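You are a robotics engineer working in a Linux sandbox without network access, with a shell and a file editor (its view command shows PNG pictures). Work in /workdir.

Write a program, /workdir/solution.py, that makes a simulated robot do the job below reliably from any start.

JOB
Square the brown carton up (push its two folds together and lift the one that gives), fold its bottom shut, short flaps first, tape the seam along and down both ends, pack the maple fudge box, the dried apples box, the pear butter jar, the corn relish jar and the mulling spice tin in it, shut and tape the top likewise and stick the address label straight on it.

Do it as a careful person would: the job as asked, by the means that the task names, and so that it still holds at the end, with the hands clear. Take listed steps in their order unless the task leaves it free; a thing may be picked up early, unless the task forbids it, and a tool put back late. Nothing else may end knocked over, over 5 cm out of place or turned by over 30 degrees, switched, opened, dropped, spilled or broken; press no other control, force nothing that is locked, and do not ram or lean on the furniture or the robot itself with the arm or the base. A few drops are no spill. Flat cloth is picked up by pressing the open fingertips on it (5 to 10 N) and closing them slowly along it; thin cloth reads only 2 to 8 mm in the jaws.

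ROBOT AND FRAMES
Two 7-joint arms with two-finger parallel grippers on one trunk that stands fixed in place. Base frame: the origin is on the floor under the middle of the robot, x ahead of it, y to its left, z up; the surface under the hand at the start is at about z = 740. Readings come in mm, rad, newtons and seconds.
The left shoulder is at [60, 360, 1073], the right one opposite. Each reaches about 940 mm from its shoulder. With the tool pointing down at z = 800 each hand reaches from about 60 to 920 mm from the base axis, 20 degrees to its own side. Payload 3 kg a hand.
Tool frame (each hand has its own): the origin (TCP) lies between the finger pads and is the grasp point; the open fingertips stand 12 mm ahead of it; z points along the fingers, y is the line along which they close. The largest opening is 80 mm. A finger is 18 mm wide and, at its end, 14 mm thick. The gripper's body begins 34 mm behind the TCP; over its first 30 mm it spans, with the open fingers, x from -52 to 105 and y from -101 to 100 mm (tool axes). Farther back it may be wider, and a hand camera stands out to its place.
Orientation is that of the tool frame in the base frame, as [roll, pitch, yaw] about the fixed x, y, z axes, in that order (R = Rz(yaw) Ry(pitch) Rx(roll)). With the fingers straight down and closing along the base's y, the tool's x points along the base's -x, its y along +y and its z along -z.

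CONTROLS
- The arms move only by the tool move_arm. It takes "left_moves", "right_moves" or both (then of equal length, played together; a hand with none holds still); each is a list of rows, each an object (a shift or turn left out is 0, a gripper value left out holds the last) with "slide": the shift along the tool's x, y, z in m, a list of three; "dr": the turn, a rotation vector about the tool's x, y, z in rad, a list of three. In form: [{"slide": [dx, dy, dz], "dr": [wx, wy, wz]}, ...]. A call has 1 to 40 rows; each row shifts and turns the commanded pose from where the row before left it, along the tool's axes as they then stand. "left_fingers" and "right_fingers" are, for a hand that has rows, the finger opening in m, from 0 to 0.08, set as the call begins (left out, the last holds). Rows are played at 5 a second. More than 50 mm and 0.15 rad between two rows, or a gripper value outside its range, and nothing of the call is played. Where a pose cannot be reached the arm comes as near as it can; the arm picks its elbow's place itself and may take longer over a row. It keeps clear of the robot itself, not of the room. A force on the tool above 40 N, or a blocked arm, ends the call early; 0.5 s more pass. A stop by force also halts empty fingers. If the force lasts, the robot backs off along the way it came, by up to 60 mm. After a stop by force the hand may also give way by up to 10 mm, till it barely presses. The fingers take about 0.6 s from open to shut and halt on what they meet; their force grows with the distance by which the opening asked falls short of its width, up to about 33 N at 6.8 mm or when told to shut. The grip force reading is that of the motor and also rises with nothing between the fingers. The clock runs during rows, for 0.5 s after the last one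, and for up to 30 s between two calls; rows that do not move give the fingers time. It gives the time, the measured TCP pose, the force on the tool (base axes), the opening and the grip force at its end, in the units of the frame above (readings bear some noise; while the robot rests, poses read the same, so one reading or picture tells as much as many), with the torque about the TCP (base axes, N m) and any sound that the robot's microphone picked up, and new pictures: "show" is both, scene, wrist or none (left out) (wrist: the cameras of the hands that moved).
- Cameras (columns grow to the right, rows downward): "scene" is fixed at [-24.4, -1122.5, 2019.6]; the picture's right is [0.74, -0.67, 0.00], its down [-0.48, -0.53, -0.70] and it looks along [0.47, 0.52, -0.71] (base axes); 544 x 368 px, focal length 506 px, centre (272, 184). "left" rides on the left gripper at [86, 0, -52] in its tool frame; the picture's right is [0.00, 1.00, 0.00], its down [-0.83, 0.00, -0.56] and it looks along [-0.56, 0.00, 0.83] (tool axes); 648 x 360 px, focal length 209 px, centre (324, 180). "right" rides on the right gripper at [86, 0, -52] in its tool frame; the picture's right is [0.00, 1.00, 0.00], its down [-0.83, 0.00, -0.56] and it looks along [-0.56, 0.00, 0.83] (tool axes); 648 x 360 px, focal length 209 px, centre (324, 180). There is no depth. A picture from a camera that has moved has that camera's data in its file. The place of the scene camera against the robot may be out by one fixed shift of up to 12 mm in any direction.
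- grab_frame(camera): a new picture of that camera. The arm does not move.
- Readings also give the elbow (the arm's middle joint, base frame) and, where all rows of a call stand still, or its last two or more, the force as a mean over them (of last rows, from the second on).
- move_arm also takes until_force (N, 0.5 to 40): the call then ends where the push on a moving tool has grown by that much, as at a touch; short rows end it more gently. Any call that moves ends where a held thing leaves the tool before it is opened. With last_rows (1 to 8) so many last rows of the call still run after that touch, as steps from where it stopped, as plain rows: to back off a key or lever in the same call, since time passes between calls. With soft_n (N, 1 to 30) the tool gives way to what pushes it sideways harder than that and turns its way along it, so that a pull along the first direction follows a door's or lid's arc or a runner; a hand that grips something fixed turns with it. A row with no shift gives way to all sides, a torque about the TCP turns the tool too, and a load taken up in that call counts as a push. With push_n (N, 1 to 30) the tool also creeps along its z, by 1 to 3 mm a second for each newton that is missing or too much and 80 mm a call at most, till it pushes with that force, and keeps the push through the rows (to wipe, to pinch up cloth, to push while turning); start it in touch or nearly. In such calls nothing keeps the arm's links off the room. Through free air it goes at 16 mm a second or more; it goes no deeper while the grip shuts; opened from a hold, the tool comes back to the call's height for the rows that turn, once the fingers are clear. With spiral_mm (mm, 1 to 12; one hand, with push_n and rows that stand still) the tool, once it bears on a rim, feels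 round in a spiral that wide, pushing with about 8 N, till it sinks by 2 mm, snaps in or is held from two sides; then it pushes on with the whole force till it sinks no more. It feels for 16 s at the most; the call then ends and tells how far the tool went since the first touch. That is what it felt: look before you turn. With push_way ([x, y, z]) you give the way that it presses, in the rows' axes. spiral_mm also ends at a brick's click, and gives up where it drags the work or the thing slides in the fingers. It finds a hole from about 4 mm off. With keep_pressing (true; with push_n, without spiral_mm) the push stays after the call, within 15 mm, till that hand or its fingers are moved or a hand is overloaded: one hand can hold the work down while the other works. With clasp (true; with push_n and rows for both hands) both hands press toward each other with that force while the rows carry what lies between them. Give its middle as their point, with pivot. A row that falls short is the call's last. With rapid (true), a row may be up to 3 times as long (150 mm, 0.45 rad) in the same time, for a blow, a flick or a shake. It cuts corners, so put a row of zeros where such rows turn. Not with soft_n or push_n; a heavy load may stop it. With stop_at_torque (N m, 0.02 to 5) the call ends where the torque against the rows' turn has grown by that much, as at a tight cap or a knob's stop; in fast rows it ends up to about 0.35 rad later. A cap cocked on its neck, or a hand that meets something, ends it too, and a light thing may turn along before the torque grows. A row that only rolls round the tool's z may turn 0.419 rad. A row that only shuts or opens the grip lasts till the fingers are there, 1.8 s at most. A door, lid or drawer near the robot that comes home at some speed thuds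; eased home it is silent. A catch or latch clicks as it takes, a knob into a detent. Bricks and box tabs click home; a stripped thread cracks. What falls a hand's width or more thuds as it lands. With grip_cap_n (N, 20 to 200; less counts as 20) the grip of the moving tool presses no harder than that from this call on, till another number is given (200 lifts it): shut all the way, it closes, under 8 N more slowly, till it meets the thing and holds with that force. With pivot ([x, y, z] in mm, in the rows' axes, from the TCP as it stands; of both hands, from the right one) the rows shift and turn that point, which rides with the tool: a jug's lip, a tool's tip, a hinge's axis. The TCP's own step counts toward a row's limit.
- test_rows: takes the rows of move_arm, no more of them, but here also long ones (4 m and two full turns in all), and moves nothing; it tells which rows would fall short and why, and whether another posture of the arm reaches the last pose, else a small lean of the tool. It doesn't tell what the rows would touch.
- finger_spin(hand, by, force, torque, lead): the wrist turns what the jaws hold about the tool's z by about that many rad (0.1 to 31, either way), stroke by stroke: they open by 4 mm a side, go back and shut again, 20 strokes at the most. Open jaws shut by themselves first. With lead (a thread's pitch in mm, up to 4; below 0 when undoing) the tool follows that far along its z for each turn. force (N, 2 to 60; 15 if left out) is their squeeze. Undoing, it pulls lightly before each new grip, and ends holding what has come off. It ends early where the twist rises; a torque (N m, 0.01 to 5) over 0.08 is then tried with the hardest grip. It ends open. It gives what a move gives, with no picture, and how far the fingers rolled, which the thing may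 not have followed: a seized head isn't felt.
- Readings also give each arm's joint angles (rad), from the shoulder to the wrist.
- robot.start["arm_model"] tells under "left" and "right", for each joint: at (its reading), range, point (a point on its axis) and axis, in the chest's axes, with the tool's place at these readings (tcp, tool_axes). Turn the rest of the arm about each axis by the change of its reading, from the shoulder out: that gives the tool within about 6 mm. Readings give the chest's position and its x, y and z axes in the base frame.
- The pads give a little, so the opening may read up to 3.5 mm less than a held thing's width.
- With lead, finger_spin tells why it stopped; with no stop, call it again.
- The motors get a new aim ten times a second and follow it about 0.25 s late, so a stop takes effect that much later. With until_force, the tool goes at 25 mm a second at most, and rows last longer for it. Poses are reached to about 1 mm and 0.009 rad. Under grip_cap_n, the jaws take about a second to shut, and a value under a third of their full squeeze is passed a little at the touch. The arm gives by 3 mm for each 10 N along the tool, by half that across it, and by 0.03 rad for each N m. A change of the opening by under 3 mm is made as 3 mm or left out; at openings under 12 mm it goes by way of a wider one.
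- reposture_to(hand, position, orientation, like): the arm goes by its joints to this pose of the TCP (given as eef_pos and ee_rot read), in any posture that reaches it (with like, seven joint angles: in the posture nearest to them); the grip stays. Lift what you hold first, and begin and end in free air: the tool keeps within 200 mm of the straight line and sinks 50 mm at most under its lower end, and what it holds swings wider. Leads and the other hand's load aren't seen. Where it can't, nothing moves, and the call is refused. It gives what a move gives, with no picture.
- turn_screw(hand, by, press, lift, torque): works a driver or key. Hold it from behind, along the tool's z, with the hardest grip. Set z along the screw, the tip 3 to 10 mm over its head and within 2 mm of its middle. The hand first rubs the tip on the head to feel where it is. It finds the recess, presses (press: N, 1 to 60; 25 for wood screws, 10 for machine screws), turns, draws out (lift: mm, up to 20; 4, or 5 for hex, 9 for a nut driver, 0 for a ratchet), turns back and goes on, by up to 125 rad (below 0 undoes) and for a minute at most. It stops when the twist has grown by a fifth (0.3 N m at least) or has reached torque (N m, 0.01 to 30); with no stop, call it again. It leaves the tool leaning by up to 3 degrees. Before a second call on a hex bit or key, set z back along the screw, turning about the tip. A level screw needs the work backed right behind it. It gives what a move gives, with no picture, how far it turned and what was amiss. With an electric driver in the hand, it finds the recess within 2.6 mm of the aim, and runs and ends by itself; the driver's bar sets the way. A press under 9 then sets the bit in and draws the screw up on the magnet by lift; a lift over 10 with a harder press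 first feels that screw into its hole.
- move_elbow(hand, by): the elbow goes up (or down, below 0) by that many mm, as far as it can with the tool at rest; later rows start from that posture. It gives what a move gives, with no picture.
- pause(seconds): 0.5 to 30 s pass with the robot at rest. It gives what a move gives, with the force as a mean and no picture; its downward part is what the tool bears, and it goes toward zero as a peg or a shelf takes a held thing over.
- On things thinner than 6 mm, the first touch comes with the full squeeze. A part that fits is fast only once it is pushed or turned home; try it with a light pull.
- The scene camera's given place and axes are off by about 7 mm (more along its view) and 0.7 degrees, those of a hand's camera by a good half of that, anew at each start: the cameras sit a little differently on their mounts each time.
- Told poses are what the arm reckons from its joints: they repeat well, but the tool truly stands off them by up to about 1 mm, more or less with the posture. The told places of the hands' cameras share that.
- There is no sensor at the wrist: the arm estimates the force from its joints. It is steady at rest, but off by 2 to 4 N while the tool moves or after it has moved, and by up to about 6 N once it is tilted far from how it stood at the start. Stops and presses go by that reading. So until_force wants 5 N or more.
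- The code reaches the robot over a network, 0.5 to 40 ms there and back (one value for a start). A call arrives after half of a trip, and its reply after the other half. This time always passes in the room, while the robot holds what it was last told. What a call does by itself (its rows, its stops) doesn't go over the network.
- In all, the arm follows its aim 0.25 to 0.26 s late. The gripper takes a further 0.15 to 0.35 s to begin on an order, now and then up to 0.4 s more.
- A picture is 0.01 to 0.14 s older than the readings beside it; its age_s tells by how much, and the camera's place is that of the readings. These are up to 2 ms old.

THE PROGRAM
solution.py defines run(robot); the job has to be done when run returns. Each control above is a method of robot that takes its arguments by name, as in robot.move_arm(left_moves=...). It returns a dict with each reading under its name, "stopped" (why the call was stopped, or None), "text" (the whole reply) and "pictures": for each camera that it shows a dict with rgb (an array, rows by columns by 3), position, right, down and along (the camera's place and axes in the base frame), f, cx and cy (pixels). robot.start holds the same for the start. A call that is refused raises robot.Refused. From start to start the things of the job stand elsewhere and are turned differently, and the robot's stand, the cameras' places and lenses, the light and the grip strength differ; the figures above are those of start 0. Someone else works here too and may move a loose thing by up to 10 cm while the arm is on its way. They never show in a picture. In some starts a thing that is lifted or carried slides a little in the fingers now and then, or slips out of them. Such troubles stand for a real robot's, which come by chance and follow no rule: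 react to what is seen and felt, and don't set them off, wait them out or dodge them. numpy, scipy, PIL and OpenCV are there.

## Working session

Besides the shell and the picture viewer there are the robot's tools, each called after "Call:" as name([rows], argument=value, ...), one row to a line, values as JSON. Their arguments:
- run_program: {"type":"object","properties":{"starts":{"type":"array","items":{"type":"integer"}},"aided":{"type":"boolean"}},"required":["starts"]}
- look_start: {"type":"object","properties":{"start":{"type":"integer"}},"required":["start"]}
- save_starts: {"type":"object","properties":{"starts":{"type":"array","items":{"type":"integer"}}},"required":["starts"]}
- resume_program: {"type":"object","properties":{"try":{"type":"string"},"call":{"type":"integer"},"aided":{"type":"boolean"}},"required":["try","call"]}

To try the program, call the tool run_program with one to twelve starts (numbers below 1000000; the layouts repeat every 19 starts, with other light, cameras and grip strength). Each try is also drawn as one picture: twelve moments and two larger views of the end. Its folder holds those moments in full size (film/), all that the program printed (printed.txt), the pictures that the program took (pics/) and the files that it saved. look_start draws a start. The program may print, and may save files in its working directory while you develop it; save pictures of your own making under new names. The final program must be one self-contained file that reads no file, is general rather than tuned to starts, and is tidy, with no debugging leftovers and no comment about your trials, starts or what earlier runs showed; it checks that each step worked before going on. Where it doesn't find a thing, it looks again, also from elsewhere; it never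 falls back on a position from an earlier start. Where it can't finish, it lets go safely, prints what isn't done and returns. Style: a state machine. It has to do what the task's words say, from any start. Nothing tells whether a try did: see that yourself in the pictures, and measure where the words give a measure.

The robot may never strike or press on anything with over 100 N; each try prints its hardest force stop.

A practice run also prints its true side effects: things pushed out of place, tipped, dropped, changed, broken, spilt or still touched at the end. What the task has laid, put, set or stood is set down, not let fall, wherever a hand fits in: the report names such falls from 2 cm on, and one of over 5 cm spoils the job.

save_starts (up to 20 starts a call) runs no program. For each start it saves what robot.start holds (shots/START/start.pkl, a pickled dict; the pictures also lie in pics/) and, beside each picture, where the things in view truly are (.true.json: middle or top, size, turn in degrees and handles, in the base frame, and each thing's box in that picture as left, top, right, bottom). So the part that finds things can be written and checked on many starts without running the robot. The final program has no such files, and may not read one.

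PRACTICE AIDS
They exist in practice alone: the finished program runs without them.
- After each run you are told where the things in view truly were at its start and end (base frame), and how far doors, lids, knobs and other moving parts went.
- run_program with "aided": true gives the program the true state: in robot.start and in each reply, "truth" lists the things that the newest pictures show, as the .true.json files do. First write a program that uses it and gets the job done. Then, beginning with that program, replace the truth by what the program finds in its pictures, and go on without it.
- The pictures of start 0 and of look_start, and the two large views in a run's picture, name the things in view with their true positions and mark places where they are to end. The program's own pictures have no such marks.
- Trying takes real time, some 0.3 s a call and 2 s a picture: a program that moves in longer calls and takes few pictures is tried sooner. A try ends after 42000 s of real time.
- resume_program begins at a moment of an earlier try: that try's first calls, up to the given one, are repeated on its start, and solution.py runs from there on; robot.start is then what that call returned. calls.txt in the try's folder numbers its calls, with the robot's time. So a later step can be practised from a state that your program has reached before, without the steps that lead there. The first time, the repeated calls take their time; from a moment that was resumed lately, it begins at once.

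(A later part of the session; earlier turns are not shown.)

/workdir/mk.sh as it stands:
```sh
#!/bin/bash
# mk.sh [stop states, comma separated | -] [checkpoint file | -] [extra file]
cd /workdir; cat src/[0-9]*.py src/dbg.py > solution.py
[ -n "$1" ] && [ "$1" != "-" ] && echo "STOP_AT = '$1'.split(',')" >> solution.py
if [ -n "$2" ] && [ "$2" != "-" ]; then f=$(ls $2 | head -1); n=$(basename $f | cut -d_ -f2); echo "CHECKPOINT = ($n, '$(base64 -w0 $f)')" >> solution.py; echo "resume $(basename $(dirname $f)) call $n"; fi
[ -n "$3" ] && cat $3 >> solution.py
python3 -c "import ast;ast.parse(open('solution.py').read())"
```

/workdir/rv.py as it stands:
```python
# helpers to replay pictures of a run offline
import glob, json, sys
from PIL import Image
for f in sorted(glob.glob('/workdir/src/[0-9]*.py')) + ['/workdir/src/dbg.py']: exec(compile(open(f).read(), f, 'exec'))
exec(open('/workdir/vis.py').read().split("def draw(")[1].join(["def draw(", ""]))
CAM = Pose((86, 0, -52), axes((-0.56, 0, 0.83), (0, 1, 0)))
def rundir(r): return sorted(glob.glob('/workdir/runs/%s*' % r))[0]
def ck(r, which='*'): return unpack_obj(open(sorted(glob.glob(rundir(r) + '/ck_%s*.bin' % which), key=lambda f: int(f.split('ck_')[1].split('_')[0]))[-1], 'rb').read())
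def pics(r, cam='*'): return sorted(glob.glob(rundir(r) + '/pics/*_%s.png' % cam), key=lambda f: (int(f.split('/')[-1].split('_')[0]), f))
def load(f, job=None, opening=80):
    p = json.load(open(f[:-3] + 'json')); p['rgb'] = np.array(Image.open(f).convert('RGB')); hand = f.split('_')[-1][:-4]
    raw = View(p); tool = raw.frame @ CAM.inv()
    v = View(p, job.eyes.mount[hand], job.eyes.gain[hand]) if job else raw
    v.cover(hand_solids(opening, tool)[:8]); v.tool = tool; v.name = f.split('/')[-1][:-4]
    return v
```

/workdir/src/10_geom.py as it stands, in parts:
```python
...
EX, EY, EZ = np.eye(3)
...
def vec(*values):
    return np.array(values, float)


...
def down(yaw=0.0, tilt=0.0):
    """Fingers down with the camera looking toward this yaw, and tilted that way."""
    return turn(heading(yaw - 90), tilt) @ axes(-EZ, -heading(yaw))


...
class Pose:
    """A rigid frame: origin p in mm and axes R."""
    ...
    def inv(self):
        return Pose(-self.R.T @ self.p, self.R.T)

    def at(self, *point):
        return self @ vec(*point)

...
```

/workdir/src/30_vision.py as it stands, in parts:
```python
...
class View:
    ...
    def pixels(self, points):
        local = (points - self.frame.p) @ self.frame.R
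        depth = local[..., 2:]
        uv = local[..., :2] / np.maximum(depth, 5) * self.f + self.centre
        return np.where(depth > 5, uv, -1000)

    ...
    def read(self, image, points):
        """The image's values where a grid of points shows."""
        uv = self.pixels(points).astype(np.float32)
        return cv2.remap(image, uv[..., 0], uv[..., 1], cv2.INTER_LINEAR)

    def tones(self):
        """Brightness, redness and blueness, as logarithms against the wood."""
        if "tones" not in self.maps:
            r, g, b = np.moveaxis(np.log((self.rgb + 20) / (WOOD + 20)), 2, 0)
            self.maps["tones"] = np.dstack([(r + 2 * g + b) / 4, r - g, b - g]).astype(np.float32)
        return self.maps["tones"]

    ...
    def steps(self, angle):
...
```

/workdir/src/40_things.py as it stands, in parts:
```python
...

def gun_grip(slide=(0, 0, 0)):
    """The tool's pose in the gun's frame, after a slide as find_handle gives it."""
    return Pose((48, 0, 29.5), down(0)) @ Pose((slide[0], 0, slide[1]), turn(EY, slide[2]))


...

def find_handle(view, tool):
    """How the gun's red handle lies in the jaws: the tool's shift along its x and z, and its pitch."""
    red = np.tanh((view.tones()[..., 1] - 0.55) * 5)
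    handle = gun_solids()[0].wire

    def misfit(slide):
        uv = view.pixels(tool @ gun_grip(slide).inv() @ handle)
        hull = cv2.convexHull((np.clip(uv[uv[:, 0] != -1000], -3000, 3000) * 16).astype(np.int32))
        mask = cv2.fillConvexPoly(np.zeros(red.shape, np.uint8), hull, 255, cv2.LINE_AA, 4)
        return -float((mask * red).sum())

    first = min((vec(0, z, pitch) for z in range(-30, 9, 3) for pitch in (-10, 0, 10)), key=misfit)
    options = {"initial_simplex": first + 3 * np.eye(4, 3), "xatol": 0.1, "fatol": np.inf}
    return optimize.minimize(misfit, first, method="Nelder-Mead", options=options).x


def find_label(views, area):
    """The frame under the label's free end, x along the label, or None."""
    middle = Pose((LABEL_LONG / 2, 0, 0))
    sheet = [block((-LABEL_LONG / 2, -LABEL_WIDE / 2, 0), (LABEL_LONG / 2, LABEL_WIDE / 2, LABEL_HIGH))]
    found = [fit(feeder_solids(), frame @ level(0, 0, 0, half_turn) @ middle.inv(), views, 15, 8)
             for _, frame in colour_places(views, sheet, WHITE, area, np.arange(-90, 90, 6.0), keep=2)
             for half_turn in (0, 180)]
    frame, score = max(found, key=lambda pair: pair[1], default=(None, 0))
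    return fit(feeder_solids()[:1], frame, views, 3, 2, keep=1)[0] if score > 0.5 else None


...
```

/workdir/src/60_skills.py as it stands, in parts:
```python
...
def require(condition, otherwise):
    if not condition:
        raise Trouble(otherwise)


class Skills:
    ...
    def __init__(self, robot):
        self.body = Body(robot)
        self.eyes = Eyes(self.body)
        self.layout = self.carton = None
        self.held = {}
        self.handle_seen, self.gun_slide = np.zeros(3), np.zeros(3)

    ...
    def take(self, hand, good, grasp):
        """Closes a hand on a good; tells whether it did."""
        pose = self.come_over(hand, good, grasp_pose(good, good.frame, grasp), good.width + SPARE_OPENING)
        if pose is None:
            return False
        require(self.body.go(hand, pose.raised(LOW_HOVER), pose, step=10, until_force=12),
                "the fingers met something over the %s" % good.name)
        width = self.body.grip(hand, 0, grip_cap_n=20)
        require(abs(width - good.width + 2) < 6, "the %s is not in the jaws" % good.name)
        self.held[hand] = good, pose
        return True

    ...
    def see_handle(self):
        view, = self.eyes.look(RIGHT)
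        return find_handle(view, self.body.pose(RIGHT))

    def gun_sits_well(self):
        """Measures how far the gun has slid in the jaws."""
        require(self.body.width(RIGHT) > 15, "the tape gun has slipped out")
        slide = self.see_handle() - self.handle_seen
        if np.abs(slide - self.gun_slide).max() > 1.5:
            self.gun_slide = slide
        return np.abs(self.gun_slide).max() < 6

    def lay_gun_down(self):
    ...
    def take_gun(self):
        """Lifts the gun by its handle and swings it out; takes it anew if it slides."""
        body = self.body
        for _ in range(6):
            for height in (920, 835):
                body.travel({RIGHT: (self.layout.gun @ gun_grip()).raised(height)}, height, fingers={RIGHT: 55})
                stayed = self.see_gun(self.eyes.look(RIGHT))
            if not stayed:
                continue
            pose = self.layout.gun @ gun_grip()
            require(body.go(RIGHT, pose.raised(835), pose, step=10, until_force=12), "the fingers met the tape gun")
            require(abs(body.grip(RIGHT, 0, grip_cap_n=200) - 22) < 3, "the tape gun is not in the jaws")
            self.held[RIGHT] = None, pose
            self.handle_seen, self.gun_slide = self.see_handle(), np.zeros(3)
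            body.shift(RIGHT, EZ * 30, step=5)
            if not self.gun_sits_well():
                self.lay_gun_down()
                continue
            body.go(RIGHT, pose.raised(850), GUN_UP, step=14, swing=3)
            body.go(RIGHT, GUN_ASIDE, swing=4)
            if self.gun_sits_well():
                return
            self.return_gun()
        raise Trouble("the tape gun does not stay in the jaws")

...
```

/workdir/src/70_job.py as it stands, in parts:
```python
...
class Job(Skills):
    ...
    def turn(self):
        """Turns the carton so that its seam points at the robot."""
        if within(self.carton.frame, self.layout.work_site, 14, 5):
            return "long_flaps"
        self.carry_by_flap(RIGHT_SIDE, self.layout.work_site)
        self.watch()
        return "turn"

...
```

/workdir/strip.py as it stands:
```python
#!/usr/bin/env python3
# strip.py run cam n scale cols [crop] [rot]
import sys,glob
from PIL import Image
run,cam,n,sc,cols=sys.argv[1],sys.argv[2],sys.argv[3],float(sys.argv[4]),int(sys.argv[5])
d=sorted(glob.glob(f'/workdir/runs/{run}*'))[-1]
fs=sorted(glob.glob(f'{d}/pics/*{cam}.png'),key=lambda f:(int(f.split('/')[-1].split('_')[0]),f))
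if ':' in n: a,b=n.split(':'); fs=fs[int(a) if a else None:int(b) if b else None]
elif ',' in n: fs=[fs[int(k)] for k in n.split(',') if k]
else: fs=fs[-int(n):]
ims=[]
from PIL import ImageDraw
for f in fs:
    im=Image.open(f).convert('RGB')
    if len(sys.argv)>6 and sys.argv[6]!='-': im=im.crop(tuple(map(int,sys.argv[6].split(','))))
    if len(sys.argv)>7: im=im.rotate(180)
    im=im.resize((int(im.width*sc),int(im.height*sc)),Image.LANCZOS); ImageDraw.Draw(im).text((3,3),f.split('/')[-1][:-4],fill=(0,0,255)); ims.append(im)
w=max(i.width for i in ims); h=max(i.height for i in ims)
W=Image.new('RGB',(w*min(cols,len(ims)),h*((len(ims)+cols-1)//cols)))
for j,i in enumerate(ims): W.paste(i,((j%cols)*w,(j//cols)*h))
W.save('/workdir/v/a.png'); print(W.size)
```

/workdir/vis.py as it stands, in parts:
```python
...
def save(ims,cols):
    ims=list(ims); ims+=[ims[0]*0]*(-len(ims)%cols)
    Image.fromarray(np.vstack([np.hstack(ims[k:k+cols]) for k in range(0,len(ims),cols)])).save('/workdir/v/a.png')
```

```bash
cd /workdir; python3 - <<'EOF'
p='src/40_things.py'; s=open(p).read()
a=s.index('def find_handle'); b=s.index('def find_label')
s=s[:a]+'''def find_handle(view, tool):
    """How the gun's handle lies in the jaws: the tool's shift along its x and z.

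    The handle's width in the picture gives z, the place of its front end gives x.
    """
    def strength(steps, points, slide):
        return view.read(steps, tool @ gun_grip(slide).inv() @ np.array([points], float))

    upright, across = np.float32(np.sqrt(view.steps(math.pi / 2))), np.float32(view.steps(0))
    sides = [(x, y, 37.5) for x in range(-24, 24, 2) for y in (-11.5, 11.5)]
    z = max(np.arange(-30, 8, 0.1), key=lambda z: strength(upright, sides, (0, z)).sum())
    end = [(70, y, 41.5) for y in range(-6, 7, 2)]
    return vec(max(np.arange(-22, 22, 0.5), key=lambda x: strength(across, end, (x, z)).min()), z)


'''+s[b:]
s=s.replace('''def gun_grip(slide=(0, 0, 0)):
    """The tool's pose in the gun's frame, after a slide as find_handle gives it."""
    return Pose((48, 0, 29.5), down(0)) @ Pose((slide[0], 0, slide[1]), turn(EY, slide[2]))''','''def gun_grip(slide=(0, 0)):
    """The tool's pose in the gun's frame, after a slide along its x and z."""
    return Pose((48, 0, 29.5), down(0)) @ Pose((slide[0], 0, slide[1]))''')
open(p,'w').write(s)
p='src/60_skills.py'; s=open(p).read()
s=s.replace("self.handle_seen, self.gun_slide = np.zeros(3), np.zeros(3)","self.handle_seen, self.gun_slide = np.zeros(2), np.zeros(2)")
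s=s.replace("self.see_handle(), np.zeros(3)","self.see_handle(), np.zeros(2)")
s=s.replace('''        if np.abs(slide - self.gun_slide).max() > 1.5:
            self.gun_slide = slide
        return np.abs(self.gun_slide).max() < 6
''','''        if (np.abs(slide - self.gun_slide) > (7, 3)).any():
            self.gun_slide = slide
        return (np.abs(self.gun_slide) < (10, 6)).all()
''')
open(p,'w').write(s)
EOF
python3 - <<'EOF'
exec(open('/workdir/rv.py').read())
job=ck('060')
for f in pics('060','right')[-23:]+pics('043','right')+pics('054','right'):
    v=load(f,job,22)
    if (v.tones()[50:200,324,1]>0.55).mean()>0.8 and (v.tones()[50,295:355,1]>0.55).mean()>0.9: print(v.name,find_handle(v,v.tool),end='; ')
EOF
```

```text
197_right [11.5  0.8]; 199_right [13.5 -0.1]; 202_right [15.  -0.6]; 205_right [14.5 -0.5]; 207_right [13.5 -0.1]; 219_right [13.5 -1.1]; 221_right [15.  -1.7]; 224_right [16.  -2.1]; 227_right [16.5 -2.1]; 229_right [15.  -1.9]; 241_right [10.   0.2]; 243_right [12.  -0.4]; 246_right [13.5 -0.9]; 248_right [12.5 -0.6]; 250_right [12.  -0.5]; 262_right [11.  -0.9]; 264_right [13.5 -1.7]; 182_right [  1.5 -24.1]; 372_right [7.5 0.8]; 377_right [5.  0.8]; 
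```

```bash
cd /workdir; sed -i 's/np.arange(-22, 22, 0.5)/np.arange(-15, 40, 0.5)/' src/40_things.py; ./mk.sh - 'runs/060_start9/ck_158_tape.bin'
```

```text
resume 060_start9 call 158
```

Call:
resume_program(try="060_start9", call=158, aided=true)

```text
start 9: the program ran to its end; ended at 392 s after 43 calls; force stops 0; side effects: none; picture: runs/061_start9/film.png
truly, at the start (base frame, mm): brown carton middle [727.0, -182.0, 742.0], turned -106.0 degrees; maple fudge box middle [707.0, 4.0, 758.0], turned 53.0 degrees; brown carton inside top [680.0, -169.0, 818.0], turned -106.0 degrees; dried apples box middle [704.0, 121.0, 762.0], turned 91.0 degrees; pear butter jar middle [726.0, 271.0, 763.0], turned 123.0 degrees; corn relish jar middle [620.0, 98.0, 763.0], turned -109.0 degrees; mulling spice tin middle [610.0, 195.0, 760.0], turned 166.0 degrees; address label middle [881.0, 99.0, 815.0], turned -112.0 degrees; brown carton back bottom flap middle [596.0, -301.0, 751.0], turned to 0.0 degrees (shut 90.0, open 0.0); brown carton back wall middle [687.0, -327.0, 751.0], turned to 178.0 degrees (shut 90.0, open 0.0); brown carton front bottom flap middle [637.0, -157.0, 742.0], turned to 0.0 degrees (shut 90.0, open 0.0); brown carton back top flap middle [777.0, -352.0, 751.0], turned to 0.0 degrees (shut 90.0, open 0.0); brown carton left bottom flap middle [649.0, -129.0, 748.0], turned to 0.0 degrees (shut 90.0, open 0.0); brown carton left wall middle [735.0, -153.0, 748.0], turned to 2.0 degrees (shut 90.0, open 0.0); label feeder middle [905.0, 89.0, 777.0], turned -112.0 degrees; brown carton front top flap middle [818.0, -208.0, 742.0], turned to 0.0 degrees (shut 90.0, open 0.0)
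truly, at the end (base frame, mm): brown carton middle [616.0, -143.0, 871.0], turned -17.0 degrees; maple fudge box middle [812.0, 242.0, 758.0], turned 73.0 degrees; brown carton inside top [639.0, -70.0, 921.0], turned -17.0 degrees; dried apples box middle [633.0, 270.0, 762.0], turned 73.0 degrees; pear butter jar middle [726.0, 271.0, 763.0], turned 123.0 degrees; corn relish jar middle [703.0, 209.0, 763.0], turned -178.0 degrees; mulling spice tin middle [610.0, 195.0, 760.0], turned 166.0 degrees; address label middle [881.0, 99.0, 815.0], turned -112.0 degrees; brown carton front bottom flap middle [628.0, -107.0, 927.0], turned to 90.3 degrees (shut 90.0, open 0.0); brown carton right bottom flap middle [708.0, -90.0, 923.0], turned to 90.0 degrees (shut 90.0, open 0.0); brown carton right wall middle [744.0, -103.0, 871.0], turned to 87.5 degrees (shut 90.0, open 0.0); red tape gun middle [987.0, -429.0, 819.0], turned 162.0 degrees; brown carton back wall middle [668.0, 1.0, 871.0], turned to 92.5 degrees (shut 90.0, open 0.0); brown carton left bottom flap middle [576.0, -52.0, 923.0], turned to 90.0 degrees (shut 90.0, open 0.0); brown carton back bottom flap middle [657.0, -35.0, 927.0], turned to 90.3 degrees (shut 90.0, open 0.0); brown carton left wall middle [540.0, -39.0, 871.0], turned to 87.5 degrees (shut 90.0, open 0.0)
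truly, parts that move: brown carton back bottom flap turns from 90 (shut) to 0 (open) degrees: 0 at the start, -0.9 to 90.3 on the way, 90.3 at the end; brown carton back wall turns from 90 (shut) to 0 (open) degrees: 178 at the start, 92.5 to 178 on the way, 92.5 at the end; brown carton front bottom flap turns from 90 (shut) to 0 (open) degrees: 0 at the start, -0.5 to 90.3 on the way, 90.3 at the end; brown carton back top flap turns from 90 (shut) to 0 (open) degrees: 0 at the start, -0.2 to 1.8 on the way, 0.9 at the end; brown carton left bottom flap turns from 90 (shut) to 0 (open) degrees: 0 at the start, 0 to 93.1 on the way, 90 at the end; brown carton left wall turns from 90 (shut) to 0 (open) degrees: 2 at the start, 2 to 87.5 on the way, 87.5 at the end; brown carton front top flap turns from 90 (shut) to 0 (open) degrees: 0 at the start, -0.9 to 0.5 on the way, -0 at the end; brown carton right bottom flap turns from 90 (shut) to 0 (open) degrees: 56.9 at the start, 56.9 to 91.9 on the way, 90 at the end
tape: a move was cut short: stopped in row 19 (right hand): the held thing left the tool; the commanded pose is now the measured one
Not done: tape the bottom; pack the goods; fold the top shut; tape the top; stick the label on
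ended after give_up #201 t=392
```

```bash
cd /workdir; cat runs/061_start9/log.txt | cut -c1-180
```

```text
== tape #158 t=0
  #159 t=283 R[ 539 -480 1062] e[-0.8 -0.3  1.7] F[-0.2 -0.3  0.5] w80.1 
  #160 t=284 repose R[ 540 -480 1061] e[ 0.4  0.2 -1.1] F[-1.4 -0.6  0.8] w80.1 
  #161 t=287 R[ 728 -607  920] e[ 0.1 -0.6  0. ] F[-0.3 -2.4  0.4] w55.1 
 >#162 see_gun [ 682.6 -626.1] 20.3 true [ 1.8  0.6 29. ] yaw+1 tilt0 sc0.75 0.7s
  #163 t=290 R[ 728 -609  835] e[ 0.9  0.2 -0.2] F[-1.  -0.3  1.4] w55.1 
 >#164 see_gun [ 681.7 -627.4] 20.4 true [ 3.   1.4 29. ] yaw+1 tilt0 sc0.76 0.7s
  #165 t=294 R[ 727 -611  770] e[ 0.3 -0.2  0.3] F[ 0.  -0.6  1.5] w55.1 
  #166 t=295 R[ 726 -610  770] e[-0.2  0.2  0.5] F[ 0.3 -0.9  2.8] w21.9 
 >#167 handle [19.5 -2.8] true [45.3  0.3  0.8] yaw+1 tilt0
  #168 t=297 R[ 726 -611  800] e[-0.3 -0.5  0.5] F[-1.1 -2.2 -5.6] w21.9 
 >#169 handle [23.5 -3.9] true [45.3 -0.1  0.8] yaw-0 tilt0
  #170 t=302 R[ 649 -521 1060] e[-1.  -0.6  0.4] F[ 0.5 -1.1 -4.6] w21.9 
  #171 t=307 R[ 649 -520 1060] e[-1.3  0.1  0.4] F[-1.5 -0.2 -3.9] w21.9 
 >#172 handle [20.  -2.9] true [44.7 -0.3  1. ] yaw+0 tilt75
  #173 t=315 R[ 875 -149 1042] e[ 0.1 -0.9  1.8] F[-2.6  1.2 -3.1] w21.9 
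 >#174 handle [39.5 -1. ] true [45.6 -0.   0.7] yaw-1 tilt91
  #175 t=317 R[ 860 -141 1059] e[-0.3  0.4  0.4] F[-1.1  0.2 -5.2] w21.9 
  #176 t=318 R[ 858 -141 1059] e[0.2 0.1 0.9] F[-0.4  0.5 -4.2] w21.9 
  #177 t=318 R[ 856 -140 1060] e[ 0.9 -0.4  1.3] F[ 1.1 -1.3 -4.2] w21.9 
  #178 t=319 R[ 853 -139 1060] e[ 0.7 -0.5  1.5] F[ 3.6 -2.4 -4.2] w22.1 heard: rip
  #179 t=326 R[ 800 -121 1146] e[1.  0.3 0.9] F[-1.7  0.5 -4.6] w21.9 
 >#180 handle [37.  -0.1] true [44.8 -0.1  0.3] yaw-1 tilt90
  #181 t=328 R[ 799 -121 1140] e[0.4 0.1 1.7] F[-2.2 -0.1 -2.8] w21.9 
  #182 t=332 R[ 710  -91 1139] e[0.6 1.  2.3] F[-1.  -0.5 -3.7] w21.9 heard: snap
  #183 t=334 L[556 -56 970] e[0.3 0.7 0.5] F[ 1.7 -0.8  0.9] w80.1 
  #184 t=335 L[581  83 970] e[-0.1 -0.5  0. ] F[0.9 0.3 1.6] w19.9 
  #185 t=339 L[638   0 954] e[ 0.1 -0.1  0.3] F[ 0.4  1.6 -0.9] w19.9 
  #186 t=340 L[638   0 943] e[ 0.4 -0.1  6.1] F[ 0.7  0.2 15.1] w19.9 
 >#187 handle [16.  -3.4] true [45.  -0.3  0.8] yaw-1 tilt90
  #188 t=349 R[ 559  -43 1133] e[0.8 2.  8.4] F[ 0.9 -0.9 11.5] w21.9 heard: rip, rip, rip
  #189 t=358 R[ 422    2 1092] e[0.6 1.8 3.4] F[-1.1 -0.4 -3.4] w21.9 heard: rip
  #190 t=361 R[ 392   12 1050] e[1.  1.8 2.7] F[-0.5  0.5 -3. ] w21.9 
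  #191 t=362 R[ 399   10 1048] e[-0.1  2.2  2.5] F[-4.5  2.2 -3.9] w21.9 
  #192 t=365 R[ 400    9 1009] e[-0.1  1.9  3.4] F[-5.4  2.6 -3. ] w22.1 heard: rip
  #193 t=368 R[ 428    0 1031] e[0.8 1.5 2.3] F[-4.1  0.6 -4. ] w22.1 
  #194 t=369 R[ 440   -4 1041] e[0.6 1.7 3. ] F[-6.6  2.9 -3.8] w22.1 heard: snap
  #195 t=371 R[ 416    3 1041] e[0.7 1.  3.3] F[-1.1  0.  -4.1] w22.1 
  #196 t=372 R[ 395   11 1109] e[1.5 1.5 2.7] F[-2.1  0.5 -5.1] w22.1 
  #197 t=374 L[637  -1 977] e[-0.6 -0.7  0.1] F[ 1.2  1.  -2. ] w19.9 
  #198 t=378 L[ 519  329 1060] e[-0.8 -0.7  0.5] F[0.1 0.  0.9] w80.1 
  #199 t=383 repose L[ 520  330 1060] e[ 0.9  0.7 -0.4] F[ 1.1 -1.   0.6] w80.1 
  #200 t=388 R[ 820 -130 1216] e[1.6 0.5 1.3] F[-0.8 -0.4 -3.4] w22.1 
  #201 t=392 R[ 692 -423 1100] e[41.9 96.6 40.3] F[-1.9  1.1  0.3] w0.0 heard: thud | stopped in row 19 (right hand): the held thing left the tool; the commanded pose is now the me
   (239 s)
== give_up #201 t=392
   (0 s)
```

View /workdir/runs/061_start9/film.png

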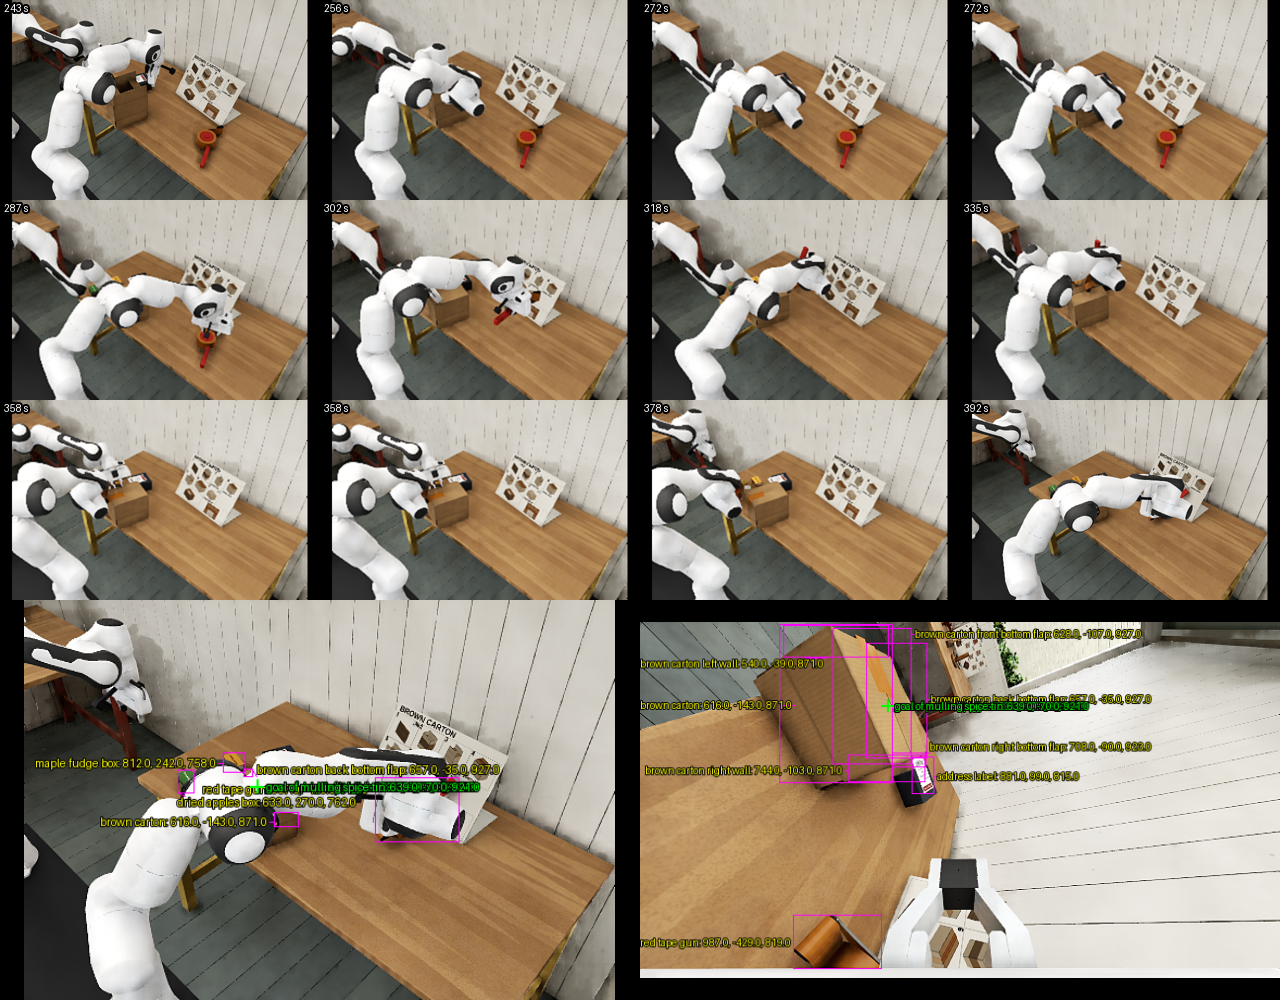

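```bash
cd /workdir; rm -f v/a.png; python3 strip.py 061 right 6 1.3 6 230,0,420,360
```

```text
(1482, 468)
```

View /workdir/v/a.png

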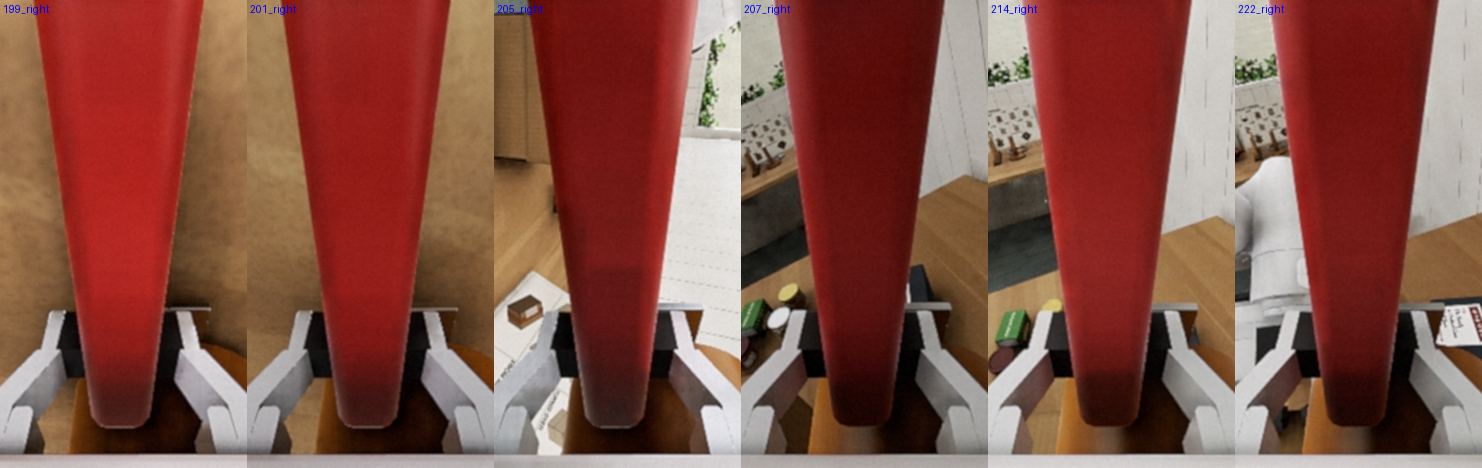

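```bash
cd /workdir; tail -12 runs/058_start12/log.txt | cut -c1-200; python3 - <<'EOF'
import json,glob
for s in (9,12,15,0):
    for f in glob.glob(f'/workdir/shots/{s}/pics/*scene*.true.json')[:1]:
        d=json.load(open(f)); d=d if isinstance(d,list) else d.get('things',d)
        for t in d:
            if 'tin' in t['name'] or 'gun' in t['name']: print(s,t)
EOF
rm -f v/a.png; python3 strip.py 058_start12 left 1 1.2 1; python3 - <<'EOF'
from PIL import Image
a=Image.open('/workdir/v/a.png'); b=Image.open('/workdir/runs/058_start12/film.png').crop((640,600,1280,1000))
W=Image.new('RGB',(a.width+b.width,a.height)); W.paste(a,(0,0)); W.paste(b,(a.width,0)); W.save('/workdir/v/a.png')
EOF
```

```text
  #20 t=46 L[694 252 779] e[-0.6  0.8 -0.2] F[-0.9 -0.8  0.2] w65.1 
  #21 t=47 L[694 252 835] e[-0.5  0.9  0.2] F[-0.7 -2.  -1.1] w65.1 
 >#22 see_good dried [692.9 251.1] true [ 1.3 -0.5 22. ] yaw+0 tilt0 sc0.82 0.3s
   (38 s)
== clear #22 t=47
  #23 t=52 L[594 148 820] e[-1.2  0.9  0.2] F[-0.4 -2.2  1. ] w69.1 
 >#24 see_good mulli [593.9 145.2] true [-0.9 -0.2 20. ] yaw-41 tilt0 sc0.62 0.3s
  #25 t=55 L[594 145 770] e[ 0.4 -0.2  0. ] F[-0.8 -1.5  0.9] w69.1 
  #26 t=57 L[594 145 770] e[ 0.5 -0.2  0.1] F[-0.7 -1.7  0.8] w45.9 
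   (11 s)
== give_up #26 t=57
   (0 s)
9 {'name': 'mulling spice tin', 'centre': [610.0, 195.0, 760.0], 'size': [54.0, 54.0, 40.0], 'yaw': 166.0, 'tilt': 0, 'foot_top_z': [740.0, 780.0], 'box': [151, 171, 166, 187]}
12 {'name': 'mulling spice tin', 'centre': [593.0, 145.0, 760.0], 'size': [54.0, 54.0, 40.0], 'yaw': -41.0, 'tilt': 0, 'foot_top_z': [740.0, 780.0], 'box': [170, 173, 185, 190]}
15 {'name': 'mulling spice tin', 'centre': [582.0, 203.0, 760.0], 'size': [54.0, 54.0, 40.0], 'yaw': 22.0, 'tilt': 0, 'foot_top_z': [740.0, 780.0], 'box': [135, 135, 152, 157]}
0 {'name': 'mulling spice tin', 'centre': [671.0, 160.0, 760.0], 'size': [54.0, 54.0, 40.0], 'yaw': -81.0, 'tilt': 0, 'foot_top_z': [740.0, 780.0], 'box': [175, 145, 190, 159]}
(777, 432)
```

View /workdir/v/a.png

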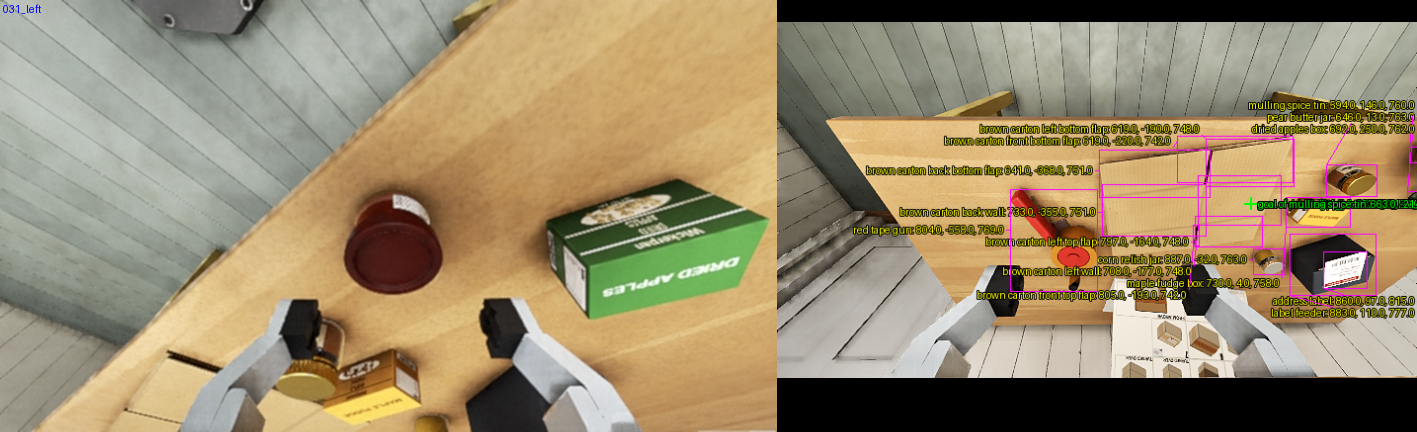

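```bash
cd /workdir; python3 - <<'EOF'
p='src/40_things.py'; s=open(p).read()
s=s.replace('''    sides = [(x, y, 37.5)''','''    across[int(view.pixels(tool.at(18, 0, -38))[1]) - 8:] = 0
    sides = [(x, y, 37.5)''')
open(p,'w').write(s)
p='src/60_skills.py'; s=open(p).read()
s=s.replace("require(abs(width - good.width + 2) < 6,","require(-12 < width - good.width < 4,")
open(p,'w').write(s)
EOF
python3 - <<'EOF'
exec(open('/workdir/rv.py').read())
job=ck('060')
for f in pics('061','right')[-6:]:
    v=load(f,job,22); print(v.name,[v.pixels(v.tool.at(*p))[1] for p in ((18,0,-38),(18,0,-34),(31,0,-58),(0,0,-25))],find_handle(v,v.tool))
EOF
```

```text
199_right [np.float64(365.3269334825193), np.float64(346.5311562347704), np.float64(513.5960336861873), np.float64(334.8343428742294)] [36.  -0.4]
201_right [np.float64(365.32693348251945), np.float64(346.5311562347704), np.float64(513.5960336861872), np.float64(334.83434287422926)] [38.5 -1.2]
205_right [np.float64(365.32693348251973), np.float64(346.53115623477083), np.float64(513.5960336861879), np.float64(334.8343428742295)] [39.5 -1.9]
207_right [np.float64(365.3269334825196), np.float64(346.53115623477083), np.float64(513.5960336861872), np.float64(334.83434287422955)] [11.  -1.9]
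214_right [np.float64(365.32693348251934), np.float64(346.53115623477044), np.float64(513.5960336861868), np.float64(334.8343428742294)] [39.5 -2. ]
222_right [np.float64(365.32693348251973), np.float64(346.53115623477083), np.float64(513.596033686187), np.float64(334.8343428742295)] [39.5 -1.7]
```

```bash
cd /workdir; sed -i 's/tool.at(18, 0, -38))\[1\]) - 8:/tool.at(18, 0, -34))[1]) - 4:/' src/40_things.py
python3 - <<'EOF'
exec(open('/workdir/rv.py').read())
job=ck('060')
for f in pics('061','right')[-6:]+pics('060','right')[-23:]+pics('043','right')+pics('054','right'):
    v=load(f,job,22)
    if (v.tones()[50:200,324,1]>0.45).mean()>0.8 and (v.tones()[50,295:355,1]>0.45).mean()>0.9: print(v.name[:3],find_handle(v,v.tool),end='; ')
EOF
./mk.sh
```

```text
199 [ 9.5 -0.4]; 201 [11.5 -1.2]; 205 [13.5 -1.9]; 207 [11.  -1.9]; 214 [10.5 -2. ]; 222 [10.5 -1.7]; 197 [11.5  0.8]; 199 [13.5 -0.1]; 202 [15.  -0.6]; 205 [14.5 -0.5]; 207 [13.5 -0.1]; 219 [13.5 -1.1]; 221 [15.  -1.7]; 224 [16.  -2.1]; 227 [16.5 -2.1]; 229 [15.  -1.9]; 241 [10.   0.2]; 243 [12.  -0.4]; 246 [13.5 -0.9]; 248 [12.5 -0.6]; 250 [12.  -0.5]; 262 [11.  -0.9]; 264 [13.5 -1.7]; 182 [  1.5 -24.1]; 372 [7.5 0.8]; 377 [5.  0.8]; 
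```

Call:
run_program(starts=[38,39,40,41,42,43,44,45,46,48,49,50], aided=true)

```text
start 38: the program ran to its end; ended at 107 s after 50 calls; force stops 0; side effects: none; picture: runs/062_start38/film.png
truly, at the start (base frame, mm): brown carton middle [713.0, -334.0, 742.0], turned -105.0 degrees; maple fudge box middle [730.0, -41.0, 758.0], turned -6.0 degrees; brown carton inside top [665.0, -321.0, 818.0], turned -105.0 degrees; dried apples box middle [689.0, 59.0, 762.0], turned -91.0 degrees; pear butter jar middle [617.0, -113.0, 763.0], turned -144.0 degrees; corn relish jar middle [612.0, 47.0, 763.0], turned -121.0 degrees; mulling spice tin middle [671.0, 160.0, 760.0], turned -81.0 degrees; address label middle [887.0, -43.0, 815.0], turned -117.0 degrees; brown carton back bottom flap middle [584.0, -455.0, 751.0], turned to 0.0 degrees (shut 90.0, open 0.0); brown carton front bottom flap middle [623.0, -310.0, 742.0], turned to 0.0 degrees (shut 90.0, open 0.0); brown carton left bottom flap middle [634.0, -282.0, 748.0], turned to 0.0 degrees (shut 90.0, open 0.0); brown carton right bottom flap middle [580.0, -485.0, 744.0], turned to -0.0 degrees (shut 90.0, open 0.0); brown carton back wall middle [675.0, -479.0, 751.0], turned to 178.0 degrees (shut 90.0, open 0.0); brown carton left wall middle [721.0, -305.0, 748.0], turned to 2.0 degrees (shut 90.0, open 0.0); label feeder middle [910.0, -55.0, 777.0], turned -117.0 degrees
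truly, at the end (base frame, mm): brown carton middle [713.0, -334.0, 742.0], turned -105.0 degrees; maple fudge box middle [650.0, 89.0, 758.0], turned -67.0 degrees; brown carton inside top [665.0, -321.0, 818.0], turned -105.0 degrees; dried apples box middle [778.0, 253.0, 762.0], turned -107.0 degrees; pear butter jar middle [617.0, -113.0, 763.0], turned -144.0 degrees; address label middle [887.0, -43.0, 815.0], turned -117.0 degrees; brown carton back bottom flap middle [584.0, -455.0, 751.0], turned to 0.0 degrees (shut 90.0, open 0.0); label feeder middle [910.0, -55.0, 777.0], turned -117.0 degrees; brown carton back wall middle [675.0, -479.0, 751.0], turned to 178.0 degrees (shut 90.0, open 0.0); brown carton front bottom flap middle [623.0, -310.0, 742.0], turned to 0.0 degrees (shut 90.0, open 0.0); brown carton left bottom flap middle [634.0, -282.0, 748.0], turned to 0.0 degrees (shut 90.0, open 0.0); brown carton back top flap middle [766.0, -503.0, 751.0], turned to 0.0 degrees (shut 90.0, open 0.0); brown carton left wall middle [721.0, -305.0, 748.0], turned to 2.0 degrees (shut 90.0, open 0.0); brown carton front top flap middle [804.0, -358.0, 742.0], turned to 0.0 degrees (shut 90.0, open 0.0); brown carton left top flap middle [808.0, -328.0, 748.0], turned to 0.0 degrees (shut 90.0, open 0.0); red tape gun middle [833.0, -622.0, 769.0], turned 18.0 degrees
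truly, parts that move: brown carton back bottom flap turns from 90 (shut) to 0 (open) degrees: 0 at the start, 0 to 0 on the way, 0 at the end; brown carton front bottom flap turns from 90 (shut) to 0 (open) degrees: 0 at the start, 0 to 0 on the way, 0 at the end; brown carton left bottom flap turns from 90 (shut) to 0 (open) degrees: 0 at the start, 0 to 0 on the way, 0 at the end; brown carton right bottom flap turns from 90 (shut) to 0 (open) degrees: -0 at the start, -0 to -0 on the way, -0 at the end; brown carton back wall turns from 90 (shut) to 0 (open) degrees: 178 at the start, 178 to 178 on the way, 178 at the end; brown carton left wall turns from 90 (shut) to 0 (open) degrees: 2 at the start, 2 to 2 on the way, 2 at the end; brown carton back top flap turns from 90 (shut) to 0 (open) degrees: 0 at the start, 0 to 0 on the way, 0 at the end; brown carton front top flap turns from 90 (shut) to 0 (open) degrees: 0 at the start, 0 to 0 on the way, 0 at the end
clear: a move was cut short: stopped in row 13 (left hand): the held thing left the tool; the commanded pose is now the measured one
Not done: square the carton up; fold the bottom shut; tape the bottom; pack the goods; fold the top shut; tape the top; stick the label on
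ended after give_up #50 t=106

start 39: the program ran to its end; ended at 90 s after 43 calls; force stops 0; side effects: corn relish jar was let fall 4 cm into its place; picture: runs/062_start39/film.png
truly, at the start (base frame, mm): brown carton middle [731.0, -300.0, 742.0], turned -75.0 degrees; maple fudge box middle [741.0, 8.0, 758.0], turned 94.0 degrees; brown carton inside top [683.0, -312.0, 818.0], turned -75.0 degrees; dried apples box middle [610.0, -6.0, 762.0], turned 148.0 degrees; pear butter jar middle [603.0, -142.0, 763.0], turned 79.0 degrees; corn relish jar middle [789.0, -105.0, 763.0], turned 3.0 degrees; mulling spice tin middle [711.0, -102.0, 760.0], turned -16.0 degrees; address label middle [850.0, 20.0, 815.0], turned -72.0 degrees; brown carton left bottom flap middle [636.0, -293.0, 748.0], turned to 0.0 degrees (shut 90.0, open 0.0); brown carton front bottom flap middle [640.0, -324.0, 742.0], turned to 0.0 degrees (shut 90.0, open 0.0); brown carton back bottom flap middle [678.0, -469.0, 751.0], turned to 0.0 degrees (shut 90.0, open 0.0); brown carton left wall middle [723.0, -271.0, 748.0], turned to 2.0 degrees (shut 90.0, open 0.0); brown carton right bottom flap middle [690.0, -497.0, 744.0], turned to -0.0 degrees (shut 90.0, open 0.0); brown carton back wall middle [769.0, -445.0, 751.0], turned to 178.0 degrees (shut 90.0, open 0.0); label feeder middle [875.0, 28.0, 777.0], turned -72.0 degrees
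truly, at the end (base frame, mm): brown carton middle [731.0, -300.0, 742.0], turned -75.0 degrees; maple fudge box middle [741.0, 8.0, 758.0], turned 94.0 degrees; brown carton inside top [683.0, -312.0, 818.0], turned -75.0 degrees; pear butter jar middle [603.0, -142.0, 763.0], turned 79.0 degrees; corn relish jar middle [790.0, -102.0, 763.0], turned 2.0 degrees; mulling spice tin middle [766.0, 239.0, 760.0], turned -82.0 degrees; address label middle [850.0, 20.0, 815.0], turned -72.0 degrees; label feeder middle [875.0, 28.0, 777.0], turned -72.0 degrees; brown carton left top flap middle [810.0, -248.0, 748.0], turned to 0.0 degrees (shut 90.0, open 0.0); brown carton left wall middle [723.0, -271.0, 748.0], turned to 2.0 degrees (shut 90.0, open 0.0); brown carton front top flap middle [822.0, -276.0, 742.0], turned to 0.0 degrees (shut 90.0, open 0.0); brown carton left bottom flap middle [636.0, -293.0, 748.0], turned to 0.0 degrees (shut 90.0, open 0.0); brown carton front bottom flap middle [640.0, -324.0, 742.0], turned to 0.0 degrees (shut 90.0, open 0.0); brown carton back bottom flap middle [678.0, -469.0, 751.0], turned to 0.0 degrees (shut 90.0, open 0.0); brown carton back top flap middle [860.0, -421.0, 751.0], turned to 0.0 degrees (shut 90.0, open 0.0); brown carton back wall middle [769.0, -445.0, 751.0], turned to 178.0 degrees (shut 90.0, open 0.0)
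truly, parts that move: brown carton left bottom flap turns from 90 (shut) to 0 (open) degrees: 0 at the start, 0 to 0 on the way, 0 at the end; brown carton front bottom flap turns from 90 (shut) to 0 (open) degrees: 0 at the start, 0 to 0 on the way, 0 at the end; brown carton back bottom flap turns from 90 (shut) to 0 (open) degrees: 0 at the start, 0 to 0 on the way, 0 at the end; brown carton left wall turns from 90 (shut) to 0 (open) degrees: 2 at the start, 2 to 2 on the way, 2 at the end; brown carton right bottom flap turns from 90 (shut) to 0 (open) degrees: -0 at the start, -0 to -0 on the way, -0 at the end; brown carton back wall turns from 90 (shut) to 0 (open) degrees: 178 at the start, 178 to 178 on the way, 178 at the end; brown carton left top flap turns from 90 (shut) to 0 (open) degrees: 0 at the start, 0 to 0 on the way, 0 at the end; brown carton front top flap turns from 90 (shut) to 0 (open) degrees: 0 at the start, 0 to 0 on the way, 0 at the end
clear: a move was cut short: stopped in row 4 (left hand): the held thing left the tool; the commanded pose is now the measured one
Not done: square the carton up; fold the bottom shut; tape the bottom; pack the goods; fold the top shut; tape the top; stick the label on
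ended after give_up #43 t=90

start 40: the program ran to its end; ended at 420 s after 214 calls; force stops 0; side effects: parcel back bottom is still touched; parcel front bottom is still touched; picture: runs/062_start40/film.png
truly, at the start (base frame, mm): brown carton middle [706.0, -224.0, 742.0], turned -88.0 degrees; maple fudge box middle [692.0, -47.0, 758.0], turned -131.0 degrees; brown carton inside top [657.0, -226.0, 818.0], turned -88.0 degrees; dried apples box middle [848.0, 91.0, 762.0], turned -153.0 degrees; pear butter jar middle [586.0, -48.0, 763.0], turned -94.0 degrees; corn relish jar middle [714.0, 74.0, 763.0], turned -98.0 degrees; mulling spice tin middle [798.0, 224.0, 760.0], turned 32.0 degrees; address label middle [838.0, -44.0, 815.0], turned -98.0 degrees; brown carton left bottom flap middle [615.0, -197.0, 748.0], turned to 0.0 degrees (shut 90.0, open 0.0); brown carton front bottom flap middle [613.0, -228.0, 742.0], turned to 0.0 degrees (shut 90.0, open 0.0); brown carton back bottom flap middle [618.0, -377.0, 751.0], turned to 0.0 degrees (shut 90.0, open 0.0); brown carton left wall middle [705.0, -194.0, 748.0], turned to 2.0 degrees (shut 90.0, open 0.0); brown carton back wall middle [712.0, -374.0, 751.0], turned to 178.0 degrees (shut 90.0, open 0.0); brown carton right wall middle [713.0, -404.0, 744.0], turned to 2.0 degrees (shut 90.0, open 0.0); brown carton left top flap middle [795.0, -191.0, 748.0], turned to 0.0 degrees (shut 90.0, open 0.0); brown carton front top flap middle [800.0, -220.0, 742.0], turned to 0.0 degrees (shut 90.0, open 0.0)
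truly, at the end (base frame, mm): brown carton middle [619.0, -175.0, 871.0], turned -18.0 degrees; maple fudge box middle [741.0, 309.0, 758.0], turned 73.0 degrees; brown carton inside top [643.0, -102.0, 921.0], turned -18.0 degrees; dried apples box middle [694.0, 229.0, 762.0], turned 74.0 degrees; pear butter jar middle [622.0, 293.0, 763.0], turned -161.0 degrees; corn relish jar middle [609.0, 234.0, 763.0], turned -166.0 degrees; mulling spice tin middle [798.0, 224.0, 760.0], turned 32.0 degrees; address label middle [838.0, -44.0, 815.0], turned -98.0 degrees; brown carton left bottom flap middle [580.0, -83.0, 924.0], turned to 88.9 degrees (shut 90.0, open 0.0); brown carton front bottom flap middle [629.0, -144.0, 947.0], turned to 58.8 degrees (shut 90.0, open 0.0); brown carton left wall middle [544.0, -70.0, 871.0], turned to 87.4 degrees (shut 90.0, open 0.0); brown carton back bottom flap middle [661.0, -66.0, 936.0], turned to 77.1 degrees (shut 90.0, open 0.0); red tape gun middle [806.0, -619.0, 769.0], turned 21.0 degrees; brown carton right bottom flap middle [712.0, -123.0, 924.0], turned to 89.4 degrees (shut 90.0, open 0.0); brown carton back wall middle [673.0, -31.0, 871.0], turned to 92.6 degrees (shut 90.0, open 0.0); brown carton left top flap middle [544.0, -70.0, 782.0], turned to 0.0 degrees (shut 90.0, open 0.0)
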